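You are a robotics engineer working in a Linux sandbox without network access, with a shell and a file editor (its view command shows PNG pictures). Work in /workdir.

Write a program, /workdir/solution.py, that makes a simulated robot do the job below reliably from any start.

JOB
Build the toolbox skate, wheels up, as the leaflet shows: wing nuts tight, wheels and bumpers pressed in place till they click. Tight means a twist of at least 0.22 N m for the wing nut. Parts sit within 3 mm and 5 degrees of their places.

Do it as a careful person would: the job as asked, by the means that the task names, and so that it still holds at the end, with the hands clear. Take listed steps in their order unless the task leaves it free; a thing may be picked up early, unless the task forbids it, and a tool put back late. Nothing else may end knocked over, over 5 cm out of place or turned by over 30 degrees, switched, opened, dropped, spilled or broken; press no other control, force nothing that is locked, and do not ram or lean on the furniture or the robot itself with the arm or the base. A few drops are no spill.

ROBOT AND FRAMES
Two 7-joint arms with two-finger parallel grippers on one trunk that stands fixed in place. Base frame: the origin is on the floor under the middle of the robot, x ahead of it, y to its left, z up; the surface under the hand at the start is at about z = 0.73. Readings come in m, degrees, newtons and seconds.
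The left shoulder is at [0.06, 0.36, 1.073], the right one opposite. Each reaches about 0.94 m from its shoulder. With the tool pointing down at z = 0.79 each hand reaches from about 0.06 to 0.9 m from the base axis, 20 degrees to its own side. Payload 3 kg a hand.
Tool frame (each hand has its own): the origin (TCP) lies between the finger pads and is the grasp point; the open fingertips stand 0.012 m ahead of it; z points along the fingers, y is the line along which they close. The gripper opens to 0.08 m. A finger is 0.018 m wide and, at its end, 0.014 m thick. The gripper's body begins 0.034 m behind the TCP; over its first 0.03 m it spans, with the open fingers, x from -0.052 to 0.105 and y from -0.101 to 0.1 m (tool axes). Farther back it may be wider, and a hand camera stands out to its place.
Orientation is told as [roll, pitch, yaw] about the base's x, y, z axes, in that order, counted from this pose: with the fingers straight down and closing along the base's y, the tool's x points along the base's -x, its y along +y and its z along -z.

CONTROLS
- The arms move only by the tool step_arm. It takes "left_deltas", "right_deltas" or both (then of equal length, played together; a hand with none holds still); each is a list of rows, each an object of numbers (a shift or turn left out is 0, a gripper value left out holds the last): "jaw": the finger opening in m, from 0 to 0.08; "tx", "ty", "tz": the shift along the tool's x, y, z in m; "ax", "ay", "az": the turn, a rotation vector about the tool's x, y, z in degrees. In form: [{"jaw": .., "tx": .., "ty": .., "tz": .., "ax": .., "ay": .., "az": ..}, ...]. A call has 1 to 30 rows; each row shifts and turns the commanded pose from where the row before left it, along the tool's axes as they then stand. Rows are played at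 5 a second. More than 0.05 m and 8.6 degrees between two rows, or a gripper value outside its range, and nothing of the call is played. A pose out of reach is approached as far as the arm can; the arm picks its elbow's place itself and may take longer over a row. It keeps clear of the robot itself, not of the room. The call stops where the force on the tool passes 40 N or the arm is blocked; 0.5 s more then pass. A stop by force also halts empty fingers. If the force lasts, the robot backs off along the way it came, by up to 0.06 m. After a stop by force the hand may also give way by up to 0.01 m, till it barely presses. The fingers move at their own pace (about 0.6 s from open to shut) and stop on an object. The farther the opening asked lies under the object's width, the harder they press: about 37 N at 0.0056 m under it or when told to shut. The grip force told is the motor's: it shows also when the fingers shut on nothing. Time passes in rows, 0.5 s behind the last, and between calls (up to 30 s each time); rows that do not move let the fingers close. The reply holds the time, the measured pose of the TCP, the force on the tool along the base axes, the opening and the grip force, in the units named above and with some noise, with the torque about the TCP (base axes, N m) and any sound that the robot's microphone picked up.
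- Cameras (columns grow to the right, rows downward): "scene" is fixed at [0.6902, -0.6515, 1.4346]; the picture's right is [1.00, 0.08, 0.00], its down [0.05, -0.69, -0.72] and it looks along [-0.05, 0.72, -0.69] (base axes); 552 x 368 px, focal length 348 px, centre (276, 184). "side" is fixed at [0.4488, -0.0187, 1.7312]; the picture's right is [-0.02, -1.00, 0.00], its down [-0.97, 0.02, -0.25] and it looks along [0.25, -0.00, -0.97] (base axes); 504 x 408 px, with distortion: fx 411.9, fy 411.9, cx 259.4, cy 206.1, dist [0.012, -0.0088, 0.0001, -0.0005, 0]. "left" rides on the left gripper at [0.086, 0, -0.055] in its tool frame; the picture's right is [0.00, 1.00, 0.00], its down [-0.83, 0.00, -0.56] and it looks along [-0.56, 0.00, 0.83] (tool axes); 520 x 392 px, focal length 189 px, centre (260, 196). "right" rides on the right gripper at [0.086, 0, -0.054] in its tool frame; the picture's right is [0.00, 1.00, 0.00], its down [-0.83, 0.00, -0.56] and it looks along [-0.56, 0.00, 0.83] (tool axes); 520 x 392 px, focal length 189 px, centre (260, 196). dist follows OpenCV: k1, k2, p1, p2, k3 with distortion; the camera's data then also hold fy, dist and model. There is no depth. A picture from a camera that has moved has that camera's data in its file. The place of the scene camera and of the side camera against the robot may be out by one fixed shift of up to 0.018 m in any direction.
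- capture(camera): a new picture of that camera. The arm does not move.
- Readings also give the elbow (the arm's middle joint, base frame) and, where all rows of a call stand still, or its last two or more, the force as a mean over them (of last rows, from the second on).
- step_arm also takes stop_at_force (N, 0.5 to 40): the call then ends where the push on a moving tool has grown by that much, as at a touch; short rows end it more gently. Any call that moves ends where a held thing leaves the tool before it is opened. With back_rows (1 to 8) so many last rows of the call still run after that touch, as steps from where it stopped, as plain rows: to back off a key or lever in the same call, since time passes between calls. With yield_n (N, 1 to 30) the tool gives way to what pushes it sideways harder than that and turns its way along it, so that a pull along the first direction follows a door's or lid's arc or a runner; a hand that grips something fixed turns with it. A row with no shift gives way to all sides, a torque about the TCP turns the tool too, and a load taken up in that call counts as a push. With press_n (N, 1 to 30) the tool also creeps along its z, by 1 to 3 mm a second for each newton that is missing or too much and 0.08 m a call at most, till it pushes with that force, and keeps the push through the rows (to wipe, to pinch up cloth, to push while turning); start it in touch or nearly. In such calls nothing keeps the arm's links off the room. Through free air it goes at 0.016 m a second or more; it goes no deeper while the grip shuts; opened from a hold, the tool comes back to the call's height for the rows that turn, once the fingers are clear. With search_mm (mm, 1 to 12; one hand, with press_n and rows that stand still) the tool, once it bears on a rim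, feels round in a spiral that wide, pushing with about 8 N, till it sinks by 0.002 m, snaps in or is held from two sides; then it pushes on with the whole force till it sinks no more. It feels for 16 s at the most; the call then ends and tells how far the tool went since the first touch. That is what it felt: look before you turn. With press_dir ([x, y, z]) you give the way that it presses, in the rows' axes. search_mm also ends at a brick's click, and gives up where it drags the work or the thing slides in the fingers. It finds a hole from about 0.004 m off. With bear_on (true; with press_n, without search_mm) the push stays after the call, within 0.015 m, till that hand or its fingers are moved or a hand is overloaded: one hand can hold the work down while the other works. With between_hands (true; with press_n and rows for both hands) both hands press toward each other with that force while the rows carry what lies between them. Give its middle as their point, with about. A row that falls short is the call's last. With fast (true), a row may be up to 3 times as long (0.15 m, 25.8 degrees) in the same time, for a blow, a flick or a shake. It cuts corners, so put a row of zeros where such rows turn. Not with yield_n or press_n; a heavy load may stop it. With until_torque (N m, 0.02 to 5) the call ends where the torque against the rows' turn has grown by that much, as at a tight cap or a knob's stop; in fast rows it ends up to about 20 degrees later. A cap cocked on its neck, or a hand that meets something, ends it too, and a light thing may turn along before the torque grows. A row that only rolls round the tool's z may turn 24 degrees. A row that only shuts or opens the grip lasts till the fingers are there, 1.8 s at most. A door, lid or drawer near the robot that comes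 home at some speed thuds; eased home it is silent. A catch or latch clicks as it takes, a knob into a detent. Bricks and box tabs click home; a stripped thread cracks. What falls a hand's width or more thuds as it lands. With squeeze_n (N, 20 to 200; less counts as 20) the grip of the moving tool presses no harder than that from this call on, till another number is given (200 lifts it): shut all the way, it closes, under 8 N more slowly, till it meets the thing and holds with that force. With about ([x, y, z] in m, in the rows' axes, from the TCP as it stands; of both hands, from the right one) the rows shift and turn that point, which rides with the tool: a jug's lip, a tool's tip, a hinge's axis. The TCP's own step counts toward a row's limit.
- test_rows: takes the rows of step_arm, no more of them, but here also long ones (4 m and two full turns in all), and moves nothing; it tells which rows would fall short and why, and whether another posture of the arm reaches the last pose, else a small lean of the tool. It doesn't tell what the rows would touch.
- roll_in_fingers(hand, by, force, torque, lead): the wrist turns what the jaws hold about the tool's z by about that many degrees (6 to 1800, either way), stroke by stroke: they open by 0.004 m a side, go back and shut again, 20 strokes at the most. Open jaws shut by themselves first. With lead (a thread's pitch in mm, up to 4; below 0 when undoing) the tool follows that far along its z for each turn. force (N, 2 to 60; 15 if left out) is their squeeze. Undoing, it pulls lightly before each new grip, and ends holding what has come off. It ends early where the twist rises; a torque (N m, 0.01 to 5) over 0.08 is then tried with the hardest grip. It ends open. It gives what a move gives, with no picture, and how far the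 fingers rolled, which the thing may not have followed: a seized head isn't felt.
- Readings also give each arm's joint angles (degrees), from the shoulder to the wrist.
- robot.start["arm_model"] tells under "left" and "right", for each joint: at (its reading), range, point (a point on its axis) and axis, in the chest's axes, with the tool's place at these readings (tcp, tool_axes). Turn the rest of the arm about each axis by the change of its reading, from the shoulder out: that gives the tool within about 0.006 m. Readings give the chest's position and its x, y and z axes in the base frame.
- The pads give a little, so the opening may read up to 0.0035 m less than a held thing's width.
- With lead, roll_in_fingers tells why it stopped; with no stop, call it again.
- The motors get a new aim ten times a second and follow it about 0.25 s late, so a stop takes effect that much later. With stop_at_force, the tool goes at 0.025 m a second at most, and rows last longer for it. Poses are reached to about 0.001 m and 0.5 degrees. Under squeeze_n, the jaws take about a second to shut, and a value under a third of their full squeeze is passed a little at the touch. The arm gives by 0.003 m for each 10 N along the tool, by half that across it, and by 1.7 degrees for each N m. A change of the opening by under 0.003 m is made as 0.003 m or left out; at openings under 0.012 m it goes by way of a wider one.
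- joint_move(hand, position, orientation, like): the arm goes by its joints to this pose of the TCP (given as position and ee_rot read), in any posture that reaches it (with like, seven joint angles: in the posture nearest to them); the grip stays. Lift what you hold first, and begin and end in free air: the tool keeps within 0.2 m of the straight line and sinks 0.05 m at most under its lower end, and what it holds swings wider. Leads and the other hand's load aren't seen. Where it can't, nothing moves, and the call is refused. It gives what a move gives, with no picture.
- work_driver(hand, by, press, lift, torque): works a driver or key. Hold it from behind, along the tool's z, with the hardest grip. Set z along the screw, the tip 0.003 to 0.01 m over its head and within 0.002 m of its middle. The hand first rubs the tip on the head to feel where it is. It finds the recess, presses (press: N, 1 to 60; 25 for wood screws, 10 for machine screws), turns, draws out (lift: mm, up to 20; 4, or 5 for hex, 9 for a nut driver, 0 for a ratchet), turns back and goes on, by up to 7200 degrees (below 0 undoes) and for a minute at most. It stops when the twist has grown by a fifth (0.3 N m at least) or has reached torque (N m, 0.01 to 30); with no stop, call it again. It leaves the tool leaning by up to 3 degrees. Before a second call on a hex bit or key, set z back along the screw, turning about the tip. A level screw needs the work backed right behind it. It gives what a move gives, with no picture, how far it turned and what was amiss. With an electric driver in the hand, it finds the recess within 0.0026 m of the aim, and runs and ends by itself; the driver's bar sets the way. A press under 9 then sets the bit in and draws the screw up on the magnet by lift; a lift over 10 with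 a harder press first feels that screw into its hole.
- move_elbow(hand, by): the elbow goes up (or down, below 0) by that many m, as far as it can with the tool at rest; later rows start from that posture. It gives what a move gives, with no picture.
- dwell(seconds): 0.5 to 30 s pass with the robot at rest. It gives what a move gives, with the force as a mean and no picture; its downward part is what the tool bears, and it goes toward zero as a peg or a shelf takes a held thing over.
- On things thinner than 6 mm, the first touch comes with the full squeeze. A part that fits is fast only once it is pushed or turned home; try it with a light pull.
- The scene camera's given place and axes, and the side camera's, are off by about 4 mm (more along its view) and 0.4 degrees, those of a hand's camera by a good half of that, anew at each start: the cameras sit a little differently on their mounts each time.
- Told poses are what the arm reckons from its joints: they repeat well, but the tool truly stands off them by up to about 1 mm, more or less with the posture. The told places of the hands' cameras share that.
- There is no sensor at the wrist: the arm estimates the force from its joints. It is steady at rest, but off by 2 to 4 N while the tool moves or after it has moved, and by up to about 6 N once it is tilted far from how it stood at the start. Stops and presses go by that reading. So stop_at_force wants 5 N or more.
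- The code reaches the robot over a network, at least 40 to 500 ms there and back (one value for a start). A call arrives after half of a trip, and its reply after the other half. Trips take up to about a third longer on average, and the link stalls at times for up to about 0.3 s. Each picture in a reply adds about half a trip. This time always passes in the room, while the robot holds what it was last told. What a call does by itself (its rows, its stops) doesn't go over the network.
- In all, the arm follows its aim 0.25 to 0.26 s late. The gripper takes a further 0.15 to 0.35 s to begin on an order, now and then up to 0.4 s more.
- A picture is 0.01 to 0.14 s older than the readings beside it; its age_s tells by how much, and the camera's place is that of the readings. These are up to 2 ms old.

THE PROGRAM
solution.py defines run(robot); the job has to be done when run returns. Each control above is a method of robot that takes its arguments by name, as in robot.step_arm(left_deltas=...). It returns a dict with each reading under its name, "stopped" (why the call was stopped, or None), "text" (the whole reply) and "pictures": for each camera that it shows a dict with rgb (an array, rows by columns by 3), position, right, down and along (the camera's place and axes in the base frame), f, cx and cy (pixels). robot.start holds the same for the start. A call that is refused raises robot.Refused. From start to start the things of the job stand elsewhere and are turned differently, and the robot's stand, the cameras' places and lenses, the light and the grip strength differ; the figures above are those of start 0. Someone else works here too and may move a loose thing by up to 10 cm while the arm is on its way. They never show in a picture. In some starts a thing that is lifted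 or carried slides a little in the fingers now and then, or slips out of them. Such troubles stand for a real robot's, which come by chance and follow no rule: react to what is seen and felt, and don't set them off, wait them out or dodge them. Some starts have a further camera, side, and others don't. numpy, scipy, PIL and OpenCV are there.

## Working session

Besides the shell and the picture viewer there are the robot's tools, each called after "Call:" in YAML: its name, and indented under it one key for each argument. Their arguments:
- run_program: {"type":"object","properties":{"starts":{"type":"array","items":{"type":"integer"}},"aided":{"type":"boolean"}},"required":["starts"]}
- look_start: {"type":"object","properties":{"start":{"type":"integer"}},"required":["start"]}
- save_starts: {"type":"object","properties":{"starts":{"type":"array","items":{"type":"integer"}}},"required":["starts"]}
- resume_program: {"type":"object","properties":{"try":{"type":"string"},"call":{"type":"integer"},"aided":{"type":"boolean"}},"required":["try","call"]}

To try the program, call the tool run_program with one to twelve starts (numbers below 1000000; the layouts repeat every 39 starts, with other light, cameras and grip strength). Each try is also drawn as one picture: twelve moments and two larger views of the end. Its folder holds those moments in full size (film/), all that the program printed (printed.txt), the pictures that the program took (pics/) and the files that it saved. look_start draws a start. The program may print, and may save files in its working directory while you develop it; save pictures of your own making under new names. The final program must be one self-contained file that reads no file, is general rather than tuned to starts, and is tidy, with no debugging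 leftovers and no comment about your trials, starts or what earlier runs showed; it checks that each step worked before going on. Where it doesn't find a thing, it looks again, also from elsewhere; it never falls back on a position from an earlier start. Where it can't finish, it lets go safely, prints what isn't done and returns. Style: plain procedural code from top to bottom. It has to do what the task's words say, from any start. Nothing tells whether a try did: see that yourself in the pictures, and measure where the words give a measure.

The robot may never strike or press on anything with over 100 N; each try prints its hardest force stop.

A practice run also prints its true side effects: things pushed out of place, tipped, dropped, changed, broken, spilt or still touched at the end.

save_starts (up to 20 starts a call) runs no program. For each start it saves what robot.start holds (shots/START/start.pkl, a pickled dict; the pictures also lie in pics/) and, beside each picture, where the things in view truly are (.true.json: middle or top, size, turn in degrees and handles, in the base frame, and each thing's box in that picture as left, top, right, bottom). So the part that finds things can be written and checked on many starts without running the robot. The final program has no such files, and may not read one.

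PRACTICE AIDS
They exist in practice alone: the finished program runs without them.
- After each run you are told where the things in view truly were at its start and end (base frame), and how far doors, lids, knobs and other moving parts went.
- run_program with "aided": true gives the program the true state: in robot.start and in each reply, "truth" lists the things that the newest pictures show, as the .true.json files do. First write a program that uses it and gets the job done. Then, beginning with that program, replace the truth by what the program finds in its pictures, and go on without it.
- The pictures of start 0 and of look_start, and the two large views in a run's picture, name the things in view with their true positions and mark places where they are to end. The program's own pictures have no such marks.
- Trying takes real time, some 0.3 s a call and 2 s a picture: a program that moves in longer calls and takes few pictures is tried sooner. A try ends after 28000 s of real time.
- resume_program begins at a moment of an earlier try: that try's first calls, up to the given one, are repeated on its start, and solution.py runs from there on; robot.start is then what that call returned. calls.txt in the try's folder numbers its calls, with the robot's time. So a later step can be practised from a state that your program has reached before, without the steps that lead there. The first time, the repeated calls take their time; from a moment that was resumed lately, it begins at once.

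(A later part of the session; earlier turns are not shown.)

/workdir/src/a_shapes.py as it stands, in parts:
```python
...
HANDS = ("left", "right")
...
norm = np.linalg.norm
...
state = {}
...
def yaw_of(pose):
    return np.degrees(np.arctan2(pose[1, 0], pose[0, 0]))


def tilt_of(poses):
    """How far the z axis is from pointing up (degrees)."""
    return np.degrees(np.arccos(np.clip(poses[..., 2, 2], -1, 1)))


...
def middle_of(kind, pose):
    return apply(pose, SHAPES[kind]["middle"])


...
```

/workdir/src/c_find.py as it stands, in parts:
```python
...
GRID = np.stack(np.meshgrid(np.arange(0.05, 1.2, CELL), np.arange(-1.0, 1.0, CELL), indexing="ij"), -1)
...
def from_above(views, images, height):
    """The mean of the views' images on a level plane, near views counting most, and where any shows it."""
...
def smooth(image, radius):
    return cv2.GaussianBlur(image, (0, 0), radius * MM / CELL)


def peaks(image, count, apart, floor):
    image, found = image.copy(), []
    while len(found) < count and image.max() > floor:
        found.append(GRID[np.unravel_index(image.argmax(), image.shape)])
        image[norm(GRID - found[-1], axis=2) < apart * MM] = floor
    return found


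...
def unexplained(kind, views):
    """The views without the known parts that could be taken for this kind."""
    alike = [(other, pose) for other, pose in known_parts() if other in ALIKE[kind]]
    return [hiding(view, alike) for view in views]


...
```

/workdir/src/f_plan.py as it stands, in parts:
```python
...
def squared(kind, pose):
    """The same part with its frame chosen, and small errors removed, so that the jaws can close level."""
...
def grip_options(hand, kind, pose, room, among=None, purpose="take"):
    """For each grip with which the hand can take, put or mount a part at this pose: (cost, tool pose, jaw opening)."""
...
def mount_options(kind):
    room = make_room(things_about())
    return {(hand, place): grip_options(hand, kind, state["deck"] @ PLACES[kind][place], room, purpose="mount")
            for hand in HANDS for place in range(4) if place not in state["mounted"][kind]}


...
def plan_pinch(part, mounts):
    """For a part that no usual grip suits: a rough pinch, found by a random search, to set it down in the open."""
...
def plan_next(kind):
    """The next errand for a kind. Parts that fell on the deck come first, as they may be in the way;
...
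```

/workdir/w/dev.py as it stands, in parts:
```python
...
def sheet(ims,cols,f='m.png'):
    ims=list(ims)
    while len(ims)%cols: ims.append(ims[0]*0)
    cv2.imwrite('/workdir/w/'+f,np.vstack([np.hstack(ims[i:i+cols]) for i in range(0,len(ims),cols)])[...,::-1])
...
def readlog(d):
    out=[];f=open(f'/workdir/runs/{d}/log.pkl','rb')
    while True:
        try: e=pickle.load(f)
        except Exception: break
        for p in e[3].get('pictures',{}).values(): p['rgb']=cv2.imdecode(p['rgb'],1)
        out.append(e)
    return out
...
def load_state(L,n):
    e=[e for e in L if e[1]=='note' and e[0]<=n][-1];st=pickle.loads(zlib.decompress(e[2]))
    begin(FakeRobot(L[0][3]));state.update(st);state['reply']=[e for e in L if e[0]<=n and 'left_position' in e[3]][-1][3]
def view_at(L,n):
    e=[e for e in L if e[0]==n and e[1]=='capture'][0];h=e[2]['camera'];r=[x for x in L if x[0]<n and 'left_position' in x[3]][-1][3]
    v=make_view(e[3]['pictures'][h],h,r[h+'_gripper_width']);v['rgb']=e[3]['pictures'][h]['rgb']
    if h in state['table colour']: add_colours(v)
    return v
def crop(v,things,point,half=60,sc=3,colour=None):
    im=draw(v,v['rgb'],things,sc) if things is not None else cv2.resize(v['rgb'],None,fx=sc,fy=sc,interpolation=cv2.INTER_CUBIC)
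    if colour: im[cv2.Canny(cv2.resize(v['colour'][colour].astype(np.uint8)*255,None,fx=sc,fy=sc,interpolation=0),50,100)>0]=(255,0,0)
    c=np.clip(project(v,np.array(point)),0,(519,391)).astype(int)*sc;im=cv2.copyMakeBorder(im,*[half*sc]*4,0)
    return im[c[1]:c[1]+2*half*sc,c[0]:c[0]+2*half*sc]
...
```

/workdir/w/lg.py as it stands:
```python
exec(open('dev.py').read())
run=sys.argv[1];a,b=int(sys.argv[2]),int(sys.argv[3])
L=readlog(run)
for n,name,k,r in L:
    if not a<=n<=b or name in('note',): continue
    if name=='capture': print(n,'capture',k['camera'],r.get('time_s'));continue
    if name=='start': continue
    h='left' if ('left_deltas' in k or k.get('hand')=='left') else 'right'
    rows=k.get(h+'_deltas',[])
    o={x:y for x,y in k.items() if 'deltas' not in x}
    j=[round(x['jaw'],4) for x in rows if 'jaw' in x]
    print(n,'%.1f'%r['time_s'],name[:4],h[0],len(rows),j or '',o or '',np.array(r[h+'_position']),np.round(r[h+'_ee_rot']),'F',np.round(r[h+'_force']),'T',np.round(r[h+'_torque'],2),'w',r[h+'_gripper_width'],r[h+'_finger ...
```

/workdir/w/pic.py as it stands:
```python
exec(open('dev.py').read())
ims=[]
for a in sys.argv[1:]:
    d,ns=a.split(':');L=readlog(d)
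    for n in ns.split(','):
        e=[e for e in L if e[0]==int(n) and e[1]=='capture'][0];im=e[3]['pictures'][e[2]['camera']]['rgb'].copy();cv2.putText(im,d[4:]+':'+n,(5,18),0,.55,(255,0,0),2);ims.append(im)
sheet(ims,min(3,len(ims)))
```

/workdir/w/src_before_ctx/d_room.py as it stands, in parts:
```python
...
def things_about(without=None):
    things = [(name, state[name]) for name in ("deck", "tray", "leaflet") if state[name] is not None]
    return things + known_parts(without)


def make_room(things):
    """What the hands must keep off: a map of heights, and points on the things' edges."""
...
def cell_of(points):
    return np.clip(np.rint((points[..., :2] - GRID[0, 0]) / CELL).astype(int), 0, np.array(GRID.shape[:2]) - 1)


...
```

```bash
cd /workdir; sed -n '215,240p' runs/042_start177/notes.txt | cut -c1-220; cd w; python3 lg.py 042_start177 409 436 | cut -c1-230; python3 pic.py 042_start177:415,417,430
```

```text
398 1149s PLAN wing nut left None 16 12.42 [0.482 -0.101 0.740]
399 1162s unwind [-10.6 -7.6 -29.0 140.4 -5.2 46.5 -25.6]
400 1164s unwound [-39.1 -6.1 -0.6 140.3 -0.3 45.9 -29.4]
402 1170s refind wing nut 0.79 [0.2 -0.4 0.0] 0.78
404 1176s grip wing nut 34.30 37.80 [-0.1 0.1 1.1]
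406 1180s in hand wing nut 0.78 [-0.9 -0.2 -0.1 0.0 0.1 0.2] 0.77 [-0.9 -0.2 -0.1 0.0 0.6 -0.3]
408 1186s set down wing nut True 0.53
409 1188s PLAN wing nut right 0 0 2.39 [0.408 0.022 0.739]
412 1198s refind wing nut 0.77 [1.5 -1.2 0.0] 0.71
415 1205s grip wing nut 16.00 38.20 [-0.3 -0.0 0.8]
416 1210s elbow -41.00 [-19.3 54.0 46.7 104.2 -53.6 46.8 -94.4]
417 1212s elbow -15.11 [5.3 41.5 18.8 107.1 -21.9 34.7 -112.0] [1.0 1.1 2.4]
418 1212s in hand wing nut 0.72 [0.1 -0.5 -0.0 0.0 0.1 1.0] 0.73 [-0.9 -0.6 1.2 0.0 -1.0 1.0]
418 1212s deck [0.7 0.4] [0.6 -1.2 1.0]
420 1216s FAILED the arm was stopped
422 1221s in hand wing nut 0.74 [0.5 -0.1 0.1 -0.0 -0.2 -0.0] 0.76 [0.7 -0.1 0.0 -0.0 -1.8 -0.1]
424 1226s set down wing nut True 0.94
425 1229s PLAN wing nut right 0 0 1.56 [0.408 0.022 0.739]
427 1231s refind wing nut 0.81 [-0.5 -1.4 0.0] 1.09
430 1238s grip wing nut 16.00 37.60 [-0.0 -0.1 0.3]
432 1243s in hand wing nut 0.68 [-0.4 -0.6 0.0 0.0 -0.1 -0.5] 0.72 [-2.1 -0.6 1.4 -0.0 0.8 -0.5]
432 1243s deck [0.7 0.4] [0.4 -1.0 1.0]
434 1246s FAILED the arm was stopped
436 1251s in hand wing nut 0.73 [0.3 -0.1 0.1 -0.0 -0.0 0.3] 0.75 [-0.3 -0.1 0.5 -0.0 0.9 0.4]
438 1256s set down wing nut True 0.60
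439 1259s PLAN wing nut right 0 0 1.56 [0.408 0.022 0.739]
409 1187.9 step l 6 [0.047]  [0.4077 0.0214 0.7919] [ -0.  16. -90.] F [1. 1. 0.] T [-0.22  0.17 -0.13] w 0.0473 0.0 J   
410 1193.1 step l 17   [0.4182 0.66   0.982 ] [ 0.  0. 10.] F [-0. -1.  0.] T [ 0.01  0.07 -0.01] w 0.0473 0.0 J   
411 1197.9 step r 19 [0.029]  [0.4057 0.0226 0.7944] [0. 0. 0.] F [0. 0. 0.] T [-0.12  0.15  0.09] w 0.0286 0.1 J   
412 capture right None
413 1199.9 step r 1   [0.4102 0.0207 0.7946] [ 0.  0. -1.] F [ 1.  1. -1.] T [-0.3   0.21  0.09] w 0.0286 0.1 J   
414 1203.3 step r 12  {'stop_at_force': 10} [0.4086 0.0215 0.7452] [ 0.  0. -1.] F [ 1.  0. -1.] T [0.01 0.16 0.16] w 0.0286 0.1 J   
415 1204.6 step r 1 [0.0]  [0.4087 0.0213 0.7453] [ 0.  0. -1.] F [ 1. -0. -1.] T [0.03 0.14 0.16] w 0.016 38.2 J   
416 1210.5 step r 24   [ 0.6358 -0.1044  0.7804] [ -0.   0. 150.] F [-2. -0.  8.] T [-0.14  0.18  0.13] w 0.016 38.4 J   
417 1212.4 move r 0  {'hand': 'right', 'by': 0.3} [ 0.6361 -0.1045  0.7804] [ -0.   0. 150.] F [-0. -1.  6.] T [-0.02  0.14  0.14] w 0.016 37.4 J   
418 capture right None
419 1214.5 step r 1   [ 0.637  -0.1055  0.7801] [ -0.   0. 150.] F [-7. -0. 29.] T [0.07 0.27 0.12] w 0.016 37.5 J   
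420 1215.9 step r 1   [ 0.6371 -0.1061  0.7806] [ -0.   0. 150.] F [-0. -0.  3.] T [-0.18  0.16  0.09] w 0.016 38.3 J  stopped in row 1 (right hand): the force on the tool passed its limit at 45 N (the reading 
421 1220.6 step r 17   [0.4068 0.0211 0.7602] [  -0.   -0. -180.] F [ 1. -1. -1.] T [0.11 0.25 0.05] w 0.016 38.0 J   
422 capture right None
423 1222.8 step r 1   [0.4079 0.0219 0.7531] [   0.    0. -180.] F [ 0. -1. -0.] T [0.11 0.05 0.05] w 0.016 38.2 J   
424 1226.0 step r 14  {'stop_at_force': 5} [0.4083 0.0216 0.7454] [   0.    0. -180.] F [ 1. -0.  0.] T [0.05 0.27 0.14] w 0.016 38.0 J  stopped in row 11 (right hand): the force on the tool changed by as much as was asked; the 
425 1228.6 step r 6 [0.029]  [0.4076 0.0212 0.7904] [  0.   0. 180.] F [ 0. -0.  0.] T [-0.13  0.13  0.03] w 0.0289 0.0 J   
426 1231.2 step r 5 [0.029]  [0.4079 0.0227 0.7948] [ -0.   0. 180.] F [0. 1. 0.] T [-0.2   0.19  0.05] w 0.0289 0.0 J   
427 capture right None
428 1233.2 step r 1   [0.4072 0.0219 0.7937] [  -0.   -0. -179.] F [1. 1. 1.] T [-0.16  0.22  0.12] w 0.0289 0.0 J   
429 1236.3 step r 11  {'stop_at_force': 10} [0.4073 0.0211 0.7447] [   0.    0. -179.] F [1. 0. 0.] T [-0.09  0.22  0.14] w 0.0289 0.0 J   
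430 1237.8 step r 1 [0.0]  [0.4069 0.021  0.7448] [   0.    0. -179.] F [1. 0. 0.] T [-0.1   0.2   0.14] w 0.016 37.6 J   
431 1242.6 step r 19   [ 0.635  -0.1066  0.7804] [ -0.   0. 150.] F [-1. -1.  3.] T [ 0.07 -0.05  0.1 ] w 0.016 37.7 J   
432 capture right None
433 1244.7 step r 1   [ 0.6363 -0.1058  0.7801] [ -0.   0. 150.] F [-4. -2. 22.] T [-0.01  0.06  0.12] w 0.016 38.3 J   
434 1246.2 step r 1   [ 0.6373 -0.106   0.7804] [ -0.   0. 149.] F [-1. -1.  0.] T [-0.06 -0.01  0.11] w 0.016 38.2 J  stopped in row 1 (right hand): the force on the tool passed its limit at 44 N (the reading 
435 1250.9 step r 17   [0.4075 0.0222 0.7594] [  -0.    0. -180.] F [ 0.  1. -0.] T [-0.02  0.08  0.02] w 0.016 37.5 J   
436 capture right NoneTraceback (most recent call last):
  File "/workdir/w/pic.py", line 6, in <module>
    e=[e for e in L if e[0]==int(n) and e[1]=='capture'][0];im=e[3]['pictures'][e[2]['camera']]['rgb'].copy();cv2.putText(im,d[4:]+':'+n,(5,18),0,.55,(255,0,0),2);ims.append(im)
      ~~~~~~~~~~~~~~~~~~~~~~~~~~~~~~~~~~~~~~~~~~~~~~~~~~^^^
IndexError: list index out of range
```

```bash
cd /workdir; sed -n '200,215p' runs/042_start177/notes.txt | cut -c1-220; cd w; python3 pic.py 042_start177:418,432,427
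```

```text
371 1073s tumbled 0.00 0.00 [367.1 -38.3 737.6] 65.22
371 1073s PLAN wing nut left 2 0 2.30 [0.361 -0.036 0.740]
374 1088s refind wing nut 0.80 [0.2 -0.1 0.0] 0.72
377 1095s grip wing nut 16.00 38.10 [0.1 0.6 -0.4]
378 1098s TIPPED wing nut 8 [534.1 -106.7 762.7]
378 1098s FAILED practice drop
382 1108s elbow 32.14 [6.5 43.7 44.9 98.4 -37.6 53.9 6.6]
383 1109s elbow 13.25 [26.2 35.2 20.7 99.9 -16.1 47.8 -5.5] [-0.2 0.0 0.6]
384 1109s spot wing nut [0.483 -0.100 0.739] 0.73
384 1109s spot wing nut [0.700 -0.250 0.739] 0.25
391 1129s tumbled 0.15 0.23 [706.4 -251.6 734.7] 86.51
391 1129s spot wing nut [0.733 -0.015 0.739] 0.25
396 1147s elbow -37.91 [3.0 63.7 38.1 68.1 -39.4 60.6 -156.0]
397 1149s elbow -11.29 [19.4 56.7 11.5 69.8 -11.7 54.4 -167.3] [-0.1 0.4 0.6]
398 1149s tumbled 0.13 0.15 [736.0 -14.4 740.6] 59.65
398 1149s PLAN wing nut left None 16 12.42 [0.482 -0.101 0.740]
```

View /workdir/w/m.png

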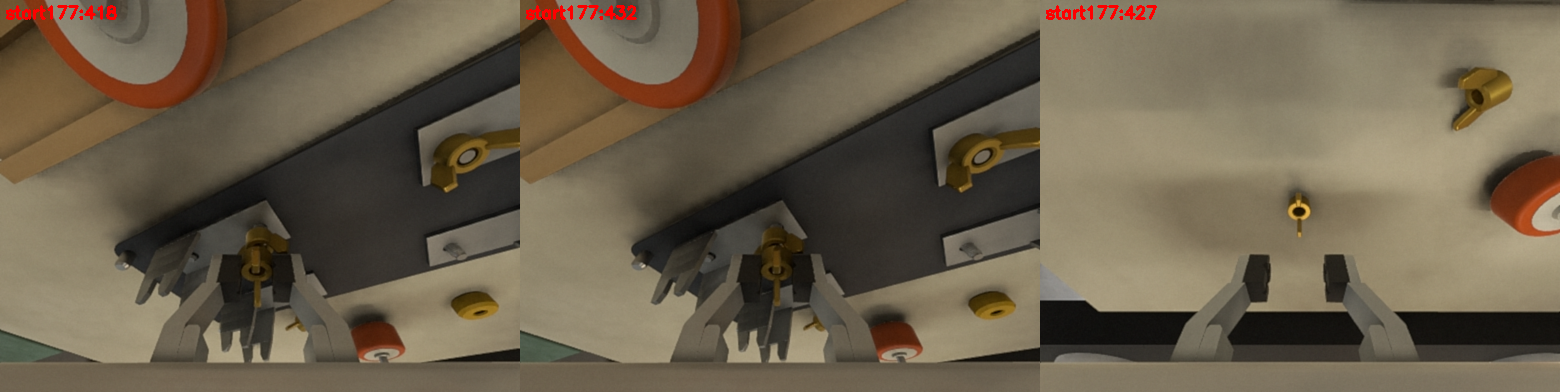

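```bash
cd /workdir; sed -n '140,200p' runs/042_start177/notes.txt | cut -c1-170
```

```text
233 679s set down wing nut True 1.09
234 682s PLAN wing nut right 0 0 1.80 [0.408 0.022 0.739]
236 685s refind wing nut 0.79 [-0.7 -0.1 -0.0] 0.04
238 691s grip wing nut 16.00 38.00 [-0.2 0.2 -0.2]
239 696s TIPPED wing nut 16 [635.2 -104.9 763.6]
239 696s FAILED practice drop
241 701s elbow -26.13 [-14.8 36.2 42.2 108.2 -32.6 47.9 -115.3]
242 703s elbow -16.09 [-2.7 31.2 28.5 109.1 -20.8 44.5 -122.5] [-0.2 0.3 0.4]
245 708s spot wing nut [0.728 -0.253 0.739] 0.10
251 721s tumbled 0.10 0.22 [740.8 -256.1 743.0] 99.69
251 721s spot wing nut [0.753 -0.188 0.739] 0.17
252 728s elbow -30.94 [-12.2 54.6 33.9 83.4 -35.0 52.9 -167.6]
253 730s elbow -16.78 [-1.0 49.9 18.8 84.5 -19.1 48.8 -175.4] [0.7 -0.2 -0.5]
258 738s tumbled 0.12 0.17 [737.5 -176.9 766.7] 120.64
258 738s spot wing nut [0.778 -0.023 0.739] 0.14
264 754s tumbled 0.16 0.25 [778.7 -19.3 740.0] 121.52
264 754s PLAN wing nut right None 86 24.88 [0.457 -0.275 0.739]
266 789s refind wing nut 0.84 [0.4 0.4 0.0] 0.72
269 796s grip wing nut 9.50 38.30 [0.5 -0.3 0.2]
272 807s set down wing nut False 1.06
277 817s spot wing nut [0.405 0.035 0.739] 0.30
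283 832s tumbled 0.23 0.74 [408.9 36.3 738.9] 91.45
283 832s spot wing nut [0.420 0.030 0.739] 0.25
289 849s tumbled 0.00 0.00 [423.2 35.6 743.2] 74.74
289 849s spot wing nut [0.400 0.050 0.739] 0.19
295 866s tumbled 0.00 0.00 [408.7 36.0 736.4] 85.47
295 866s PLAN wing nut right None 80 12.94 [0.409 0.036 0.739]
296 873s elbow -27.52 [11.0 40.7 39.4 113.1 -29.8 59.1 -160.8]
297 874s elbow -15.60 [25.0 35.0 24.4 114.1 -17.5 55.3 -168.8] [-0.2 -0.2 0.5]
298 874s refind wing nut 0.74 [0.1 0.6 -0.3] 1.12
301 883s grip wing nut 2.70 38.30 [-0.1 0.1 -1.6]
302 887s TIPPED wing nut 10 [400.3 30.5 756.5]
302 887s FAILED practice drop
307 897s spot wing nut [0.380 0.010 0.739] 0.26
313 912s tumbled 0.24 0.69 [378.9 6.3 738.9] 90.06
313 912s spot wing nut [0.390 -0.003 0.739] 0.19
319 929s tumbled 0.00 0.00 [385.0 8.2 739.3] 87.10
319 929s spot wing nut [0.365 0.005 0.739] 0.19
325 946s tumbled 0.00 0.00 [373.6 6.3 735.4] 91.43
325 946s PLAN wing nut left None 81 15.88 [0.379 0.006 0.739]
326 955s unwind [44.9 -44.7 -80.0 136.7 -50.3 64.4 6.4]
327 959s unwound [-37.9 -6.1 -1.8 140.4 -0.5 45.8 -29.5]
329 964s refind wing nut 0.69 [-0.0 0.7 -0.1] 0.97
332 972s grip wing nut 8.80 38.30 [1.4 -4.0 5.2]
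333 975s TIPPED wing nut 8 [411.0 29.6 747.6]
333 975s FAILED practice drop
337 986s elbow 37.01 [-34.7 35.8 75.4 137.1 -51.6 46.0 -121.2]
338 988s elbow 8.34 [0.2 11.2 41.7 140.6 -13.6 31.8 -147.0] [-0.5 -1.1 -0.3]
339 988s spot wing nut [0.400 0.027 0.739] 0.75
339 988s spot wing nut [0.388 0.037 0.739] 0.29
345 1002s tumbled 0.00 0.00 [398.4 30.2 733.6] 110.69
345 1002s spot wing nut [0.410 0.015 0.739] 0.15
351 1019s tumbled 0.00 0.00 [400.8 20.3 738.7] 76.87
351 1019s PLAN wing nut right 0 0 4.37 [0.399 0.028 0.740]
355 1037s refind wing nut 0.00 [-6.7 -8.2 -0.0] 11.63
355 1037s FAILED the wing nut is not where it was seen
359 1045s spot wing nut [0.363 -0.038 0.739] 0.75
359 1045s spot wing nut [0.350 -0.028 0.739] 0.24
365 1058s tumbled 0.00 0.00 [359.5 -34.8 732.9] 112.31
365 1058s spot wing nut [0.375 -0.048 0.739] 0.17
371 1073s tumbled 0.00 0.00 [367.1 -38.3 737.6] 65.22
```

```bash
cd /workdir; for s in 176 179 181; do echo == $s; grep -E "PLAN|FAILED|LOOK|TIPPED|spot|tumbled" runs/042_start$s/notes.txt | cut -c1-120 | tail -n 400 | awk '/TIPPED/{n=NR} {a[NR]=$0} END{for(i=n-2;i<=NR && i<n+34;i++)print a[i]}'; done
```

```text
== 176
70 170s spot fork [0.483 0.262 0.738] 0.77
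70 170s PLAN fork right 2 0 0.93 [0.480 0.234 0.751]
77 193s TIPPED fork 7 [554.2 202.4 778.0]
77 193s FAILED practice drop
85 209s spot fork [0.560 0.152 0.738] 0.39
92 224s tumbled 0.17 0.70 [563.2 176.8 769.3] 19.39
92 224s LOOK
111 276s spot fork [0.773 0.455 0.738] 0.59
119 296s tumbled 0.47 0.61 [754.5 463.8 752.0] 0.32
119 296s spot fork [0.560 0.162 0.738] 0.32
126 325s tumbled 0.18 0.71 [563.2 176.8 769.2] 19.39
126 325s LOOK
144 374s spot fork [0.768 0.452 0.738] 0.64
152 394s tumbled 0.55 0.59 [754.4 463.7 752.1] 0.38
152 394s spot fork [0.563 0.162 0.738] 0.40
158 420s tumbled 0.18 0.70 [563.1 176.8 769.6] 19.37
158 420s LOOK
177 472s spot fork [0.728 0.470 0.738] 0.66
185 493s tumbled 0.64 0.64 [754.7 463.8 752.2] 0.40
185 493s spot fork [0.768 0.457 0.738] 0.66
192 520s tumbled 0.00 0.21 [744.4 498.0 746.4] 115.49
192 520s spot fork [0.555 0.167 0.738] 0.36
198 546s tumbled 0.24 0.71 [563.3 176.6 769.2] 19.61
198 546s LOOK
216 593s spot fork [0.770 0.452 0.738] 0.49
224 614s tumbled 0.62 0.59 [754.4 463.6 752.1] 0.21
224 614s spot fork [0.565 0.152 0.738] 0.29
230 641s tumbled 0.17 0.71 [563.1 176.8 769.3] 19.34
230 641s LOOK
249 692s spot fork [0.770 0.452 0.738] 0.69
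249 692s spot fork [0.553 0.167 0.738] 0.38
256 711s tumbled 0.25 0.67 [563.3 176.8 769.3] 19.17
256 711s LOOK
274 758s spot fork [0.733 0.477 0.738] 0.68
282 778s tumbled 0.48 0.63 [754.7 463.8 752.0] 0.28
282 778s spot fork [0.770 0.457 0.738] 0.68
== 179
186 523s tumbled 0.66 0.68 [572.3 35.7 737.4] 1.11
186 523s PLAN bumper right None 2 21.47 [0.572 0.036 0.737]
191 539s TIPPED bumper 3 [532.8 70.4 768.7]
191 539s FAILED practice drop
196 547s spot bumper [0.523 0.042 0.737] 0.93
196 547s LOOK
213 581s spot fork [0.615 0.062 0.738] 0.34
220 597s tumbled 0.23 0.67 [610.6 61.2 757.9] 22.12
220 597s LOOK
239 652s spot fork [0.990 -0.413 0.738] 0.51
246 669s tumbled 0.26 0.26 [963.5 -450.2 753.7] 101.50
246 669s spot fork [1.033 -0.420 0.738] 0.51
252 692s tumbled 0.12 0.32 [1010.1 -450.7 777.6] 118.56
252 692s spot fork [0.618 0.077 0.738] 0.27
259 718s tumbled 0.21 0.70 [609.6 61.6 757.9] 22.12
259 718s LOOK
276 764s spot fork [0.623 0.067 0.738] 0.33
282 779s tumbled 0.24 0.67 [610.7 61.2 757.9] 22.10
282 779s LOOK
299 828s spot fork [0.338 0.122 0.738] 0.46
306 849s tumbled 0.10 0.23 [322.3 124.3 751.4] 166.35
306 849s spot fork [0.618 0.080 0.738] 0.30
313 878s tumbled 0.27 0.67 [610.7 61.2 758.0] 22.07
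313 878s LOOK
332 930s spot fork [0.618 0.070 0.738] 0.34
339 948s tumbled 0.25 0.70 [609.4 62.0 758.2] 22.11
339 948s LOOK
357 997s spot fork [0.615 0.047 0.738] 0.31
364 1012s tumbled 0.19 0.66 [610.6 61.4 757.8] 22.23
== 181
285 799s PLAN wing nut right None 33 7.81 [0.378 -0.407 0.739]
296 832s PLAN wing nut left 0 0 3.01 [0.410 -0.030 0.739]
303 850s TIPPED wing nut 9 [603.0 -17.2 762.9]
303 850s FAILED practice drop
308 858s spot wing nut [0.548 -0.040 0.739] 0.35
315 873s tumbled 0.19 0.80 [548.6 -43.7 745.8] 126.82
315 873s LOOK
333 940s spot wing nut [0.550 -0.040 0.739] 0.28
339 950s tumbled 0.17 0.69 [549.3 -44.5 746.6] 128.32
339 950s LOOK
356 1013s spot wing nut [0.545 -0.043 0.739] 0.40
363 1026s tumbled 0.22 0.81 [548.4 -43.5 745.8] 125.75
363 1026s LOOK
381 1093s spot wing nut [0.548 -0.040 0.739] 0.25
388 1108s tumbled 0.21 0.71 [548.8 -44.1 745.9] 125.99
388 1108s LOOK
406 1170s spot wing nut [0.548 -0.043 0.739] 0.26
416 1195s tumbled 0.22 0.78 [548.5 -43.6 745.7] 126.15
416 1195s LOOK
435 1262s spot wing nut [0.543 -0.043 0.739] 0.34
442 1275s tumbled 0.16 0.67 [549.3 -44.2 746.8] 124.46
442 1275s LOOK
460 1340s spot wing nut [0.550 -0.040 0.739] 0.30
466 1350s tumbled 0.23 0.79 [548.6 -43.5 745.8] 126.12
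466 1350s LOOK
483 1411s spot wing nut [0.548 -0.040 0.739] 0.33
490 1424s tumbled 0.16 0.69 [549.1 -44.2 746.5] 126.26
```

```bash
cd /workdir/w; cat > t50.py <<'E'
exec(open('dev.py').read())
for run,n,kind in (('042_start176',92,'fork'),('042_start179',220,'fork'),('042_start181',315,'wing nut')):
    L=readlog(run);load_state(L,n)
    print(run,state['mounted'],[(p['kind'],np.round(middle_of(p['kind'],p['pose']),3).tolist()) for p in state['loose'] if norm(middle_of(p['kind'],p['pose'])-state['deck'][:3,3])<0.3 or p['kind']==kind])
    print('deck',state['deck'][:3,3],yaw_of(state['deck']))
    mounts=mount_options(kind);print({k:len(v) for k,v in mounts.items()})
    for part in state['loose']:
        if part['kind']==kind:
            room=make_room(things_about(part))
            print(middle_of(kind,part['pose']),tilt_of(part['pose']),[len(grip_options(h,kind,squared(kind,part['pose']),room)) for h in HANDS])
            t=time.time();p=plan_pinch(part,mounts);print('pinch',p and p['cost'],time.time()-t)
    p=plan_next(kind);print('next',p and p['cost'])
E
python3 t50.py; python3 pic.py 042_start176:88,90,92 042_start179:216,218,220 042_start181:311,313,315 2>&1 | tail -3; python3 lg.py 042_start176 85 92 | grep capture;python3 lg.py 042_start179 213 220 | grep capture;python3 lg.py 042_start181 308 315 | grep capture
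```

```text
042_start176 {'fork': [1, 3], 'wing nut': [], 'wheel': [], 'bumper': []} [('fork', [0.755, 0.464, 0.752]), ('wheel', [0.568, 0.361, 0.75]), ('wheel', [0.458, 0.111, 0.751]), ('wheel', [0.436, -0.018, 0.751]), ('wheel', [0.811, 0.006, 0.75]), ('bumper', [0.501, -0.174, 0.737]), ('wing nut', [0.691, -0.138, 0.739]), ('wing nut', [0.498, -0.109, 0.74]), ('wing nut', [0.61, -0.195, 0.74]), ('fork', [0.563, 0.177, 0.769])]
deck [0.596  0.0895 0.738 ] 0.06745210417561419
{('left', 0): 0, ('left', 2): 0, ('right', 0): 0, ('right', 2): 0}
[0.755  0.4644 0.7516] 0.07006390456892937 [4, 0]
pinch 16.423145468297186 20.089456796646118
[0.5632 0.1768 0.7693] 19.394578265518675 [22, 10]
pinch 19.322488592141585 29.20397639274597
next None
042_start179 {'fork': [0, 2, 1], 'wing nut': [], 'wheel': [], 'bumper': []} [('wheel', [0.84, -0.048, 0.75]), ('wheel', [0.847, 0.31, 0.75]), ('wheel', [0.552, 0.236, 0.751]), ('wheel', [0.807, 0.195, 0.751]), ('bumper', [0.53, -0.059, 0.737]), ('wing nut', [0.655, -0.065, 0.74]), ('bumper', [0.521, 0.043, 0.737]), ('fork', [0.611, 0.061, 0.758])]
deck [0.6957 0.1394 0.7379] 0.19274143439494648
{('left', 3): 0, ('right', 3): 0}
[0.6106 0.0612 0.7579] 22.12073115134303 [4, 4]
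pinch 20.631619994201834 31.661266088485718
next None
042_start181 {'fork': [0, 2, 1, 3], 'wing nut': [3, 1, 2], 'wheel': [], 'bumper': []} [('wheel', [0.512, 0.195, 0.751]), ('bumper', [0.415, -0.257, 0.737]), ('wing nut', [0.549, -0.044, 0.746])]
deck [ 0.5948 -0.0594  0.7379] 0.12519838801439334
{('left', 0): 1, ('right', 0): 1}
[ 0.5486 -0.0437  0.7458] 126.81688994290896 [0, 0]
pinch None 59.0437536239624
next None
    e=[e for e in L if e[0]==int(n) and e[1]=='capture'][0];im=e[3]['pictures'][e[2]['camera']]['rgb'].copy();cv2.putText(im,d[4:]+':'+n,(5,18),0,.55,(255,0,0),2);ims.append(im)
      ~~~~~~~~~~~~~~~~~~~~~~~~~~~~~~~~~~~~~~~~~~~~~~~~~~^^^
IndexError: list index out of range
85 capture left None
87 capture left None
89 capture left None
92 capture left None
213 capture left None
215 capture left None
218 capture left None
220 capture left None
308 capture left None
310 capture left None
312 capture left None
315 capture left None
```

```bash
cd /workdir/w; cat > t51.py <<'E'
exec(open('dev.py').read())
L=readlog('042_start181');load_state(L,315);kind='wing nut'
part=state['loose'][-1]
sheet([crop(view_at(L,n),[(kind,part['pose'])],middle_of(kind,part['pose']),80,3) for n in (310,312,315)],3)
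print(part['pose'])
mounts=mount_options(kind)
_p=plan_set_down
def plan_set_down(part,hand,takes,mounts):
    print('set down',hand,[(v[0],tilt_of(v[1]),v[2]) for v in takes.values()]); r=_p(part,hand,takes,mounts);print(r and r['cost']);return r
plan_pinch(part,mounts)
E
python3 t51.py; grep -n "def resting" -A12 ../src/a_shapes.py; grep -n "def middle_of" -A5 ../src/*.py
```

```text
[[-0.9459 -0.1806  0.2697  0.5461]
 [-0.324   0.5717 -0.7538 -0.0367]
 [-0.018  -0.8004 -0.5993  0.7514]
 [ 0.      0.      0.      1.    ]]
set down right [(np.float64(2.7296289751342093), np.float64(154.35303698316025), np.float64(0.07875855950046681))]
None
set down left [(np.float64(2.352048466965697), np.float64(154.73874954023174), np.float64(0.07303881175844588))]
None
193:def resting(kind, roll=0, pitch=0, height=0):
194-    """The pose of a part that rests, turned like this, on the table at the base frame's origin."""
195-    pose = frame(roll=roll, pitch=pitch)
196-    middle = apply(pose, SHAPES[kind]["middle"])
197-    lowest = apply(pose, SHAPES[kind]["corners"])[:, 2].min()
198-    return shifted(pose, (-middle[0], -middle[1], TABLE + height * MM - lowest))
199-
200-
201-def middle_of(kind, pose):
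202-    return apply(pose, SHAPES[kind]["middle"])
203-
204-
205-def finger_solids(opening):
../src/a_shapes.py:201:def middle_of(kind, pose):
../src/a_shapes.py-202-    return apply(pose, SHAPES[kind]["middle"])
../src/a_shapes.py-203-
../src/a_shapes.py-204-
../src/a_shapes.py-205-def finger_solids(opening):
../src/a_shapes.py-206-    """The two fingers in the tool frame, in m."""
```

View /workdir/w/m.png

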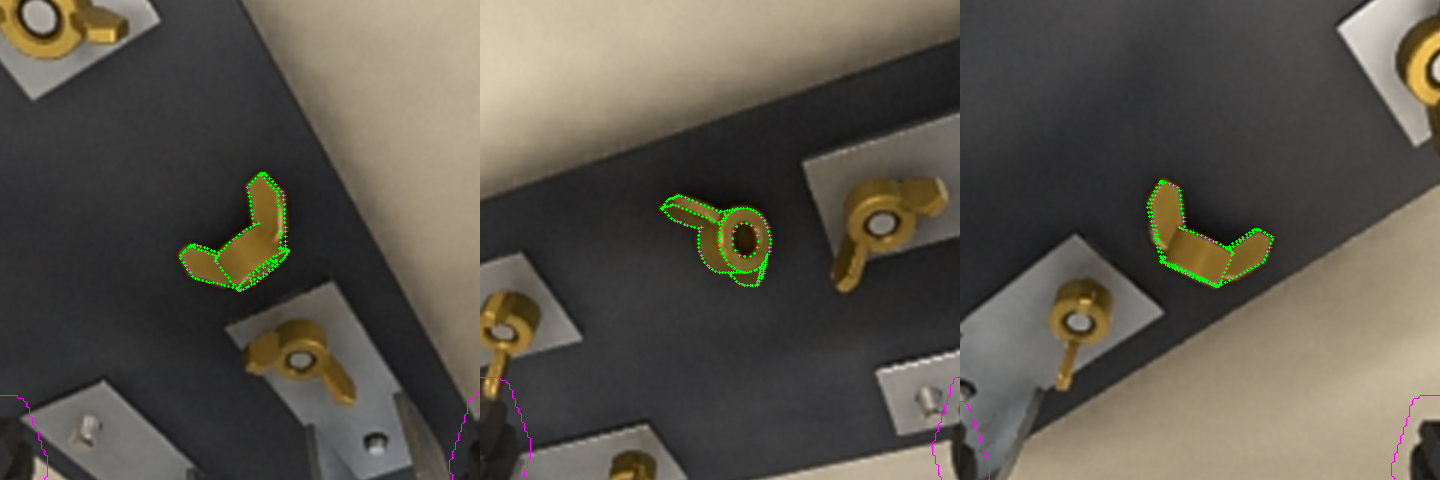

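```bash
cd /workdir/w; cat sub.py; cp -r ../src ../src_bak_042; cat > t52.py <<'E'
exec(open('dev.py').read())
L=readlog('042_start177');load_state(L,239);kind='wing nut'
ns=[e[0] for e in L if e[1]=='capture' and 239<e[0]<=245];print(ns,state['mounted'],[(p['kind'],middle_of(p['kind'],p['pose'])) for p in state['loose'] if p['kind']==kind],state['held'] and 1)
vs=[view_at(L,n) for n in ns]
pt=np.array([0.640,-0.106,0.759])
sheet([crop(v,None,pt,100,3,kind) for v in vs],2)
vs=unexplained(kind,vs)
for h in (0.739,0.749,0.759,0.769):
    ev=from_above(vs,[v['colour'][kind] for v in vs],h)[0]*state['table'];ev=smooth(ev,6)-0.8*smooth(ev,13.2)
    ev[norm(GRID-pt[:2],axis=2)>0.22]=0
    print(h,[(np.round(p,3).tolist(),round(float(ev[tuple(cell_of(p))]),2)) for p in peaks(ev,7,15.6,0.04)])
E
python3 t52.py
```

```text
def sub(f,a,b,n=1):
    f='/workdir/src/'+f;s=open(f).read();assert s.count(a)>=1,(f,a);assert n!=1 or s.count(a)==1,('many',f,a);open(f,'w').write(s.replace(a,b))
def fn(f,name,new):
    import re
    f='/workdir/src/'+f;s=open(f).read();i=s.index('def '+name+'(');m=re.search(r'\n\n\n(?=\S)',s[i:]);j=i+m.start() if m else len(s.rstrip('\n'))
    open(f,'w').write(s[:i]+new.strip('\n')+s[j:])
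[243, 245] {'fork': [0, 2, 1, 3], 'wing nut': [1], 'wheel': [], 'bumper': []} [('wing nut', array([ 0.4565, -0.2751,  0.7388])), ('wing nut', array([ 0.482 , -0.0715,  0.7388]))] 1
0.739 [([0.778, -0.02], 0.41), ([0.728, -0.253], 0.4), ([0.753, -0.175], 0.38), ([0.633, -0.1], 0.37), ([0.748, -0.19], 0.36), ([0.743, -0.258], 0.36), ([0.738, -0.223], 0.35)]
0.749 [([0.635, -0.105], 0.45), ([0.725, -0.248], 0.41), ([0.738, -0.238], 0.37), ([0.745, -0.19], 0.37), ([0.75, -0.175], 0.35), ([0.733, -0.223], 0.35), ([0.77, -0.065], 0.29)]
0.759 [([0.635, -0.108], 0.46), ([0.728, -0.243], 0.45), ([0.73, -0.225], 0.38), ([0.74, -0.19], 0.3), ([0.713, -0.248], 0.25), ([0.76, -0.03], 0.22), ([0.743, -0.173], 0.22)]
0.769 [([0.72, -0.243], 0.42), ([0.638, -0.11], 0.39), ([0.85, -0.17], 0.35), ([0.725, -0.228], 0.35), ([0.705, -0.238], 0.21), ([0.733, -0.19], 0.2), ([0.625, -0.1], 0.2)]
```

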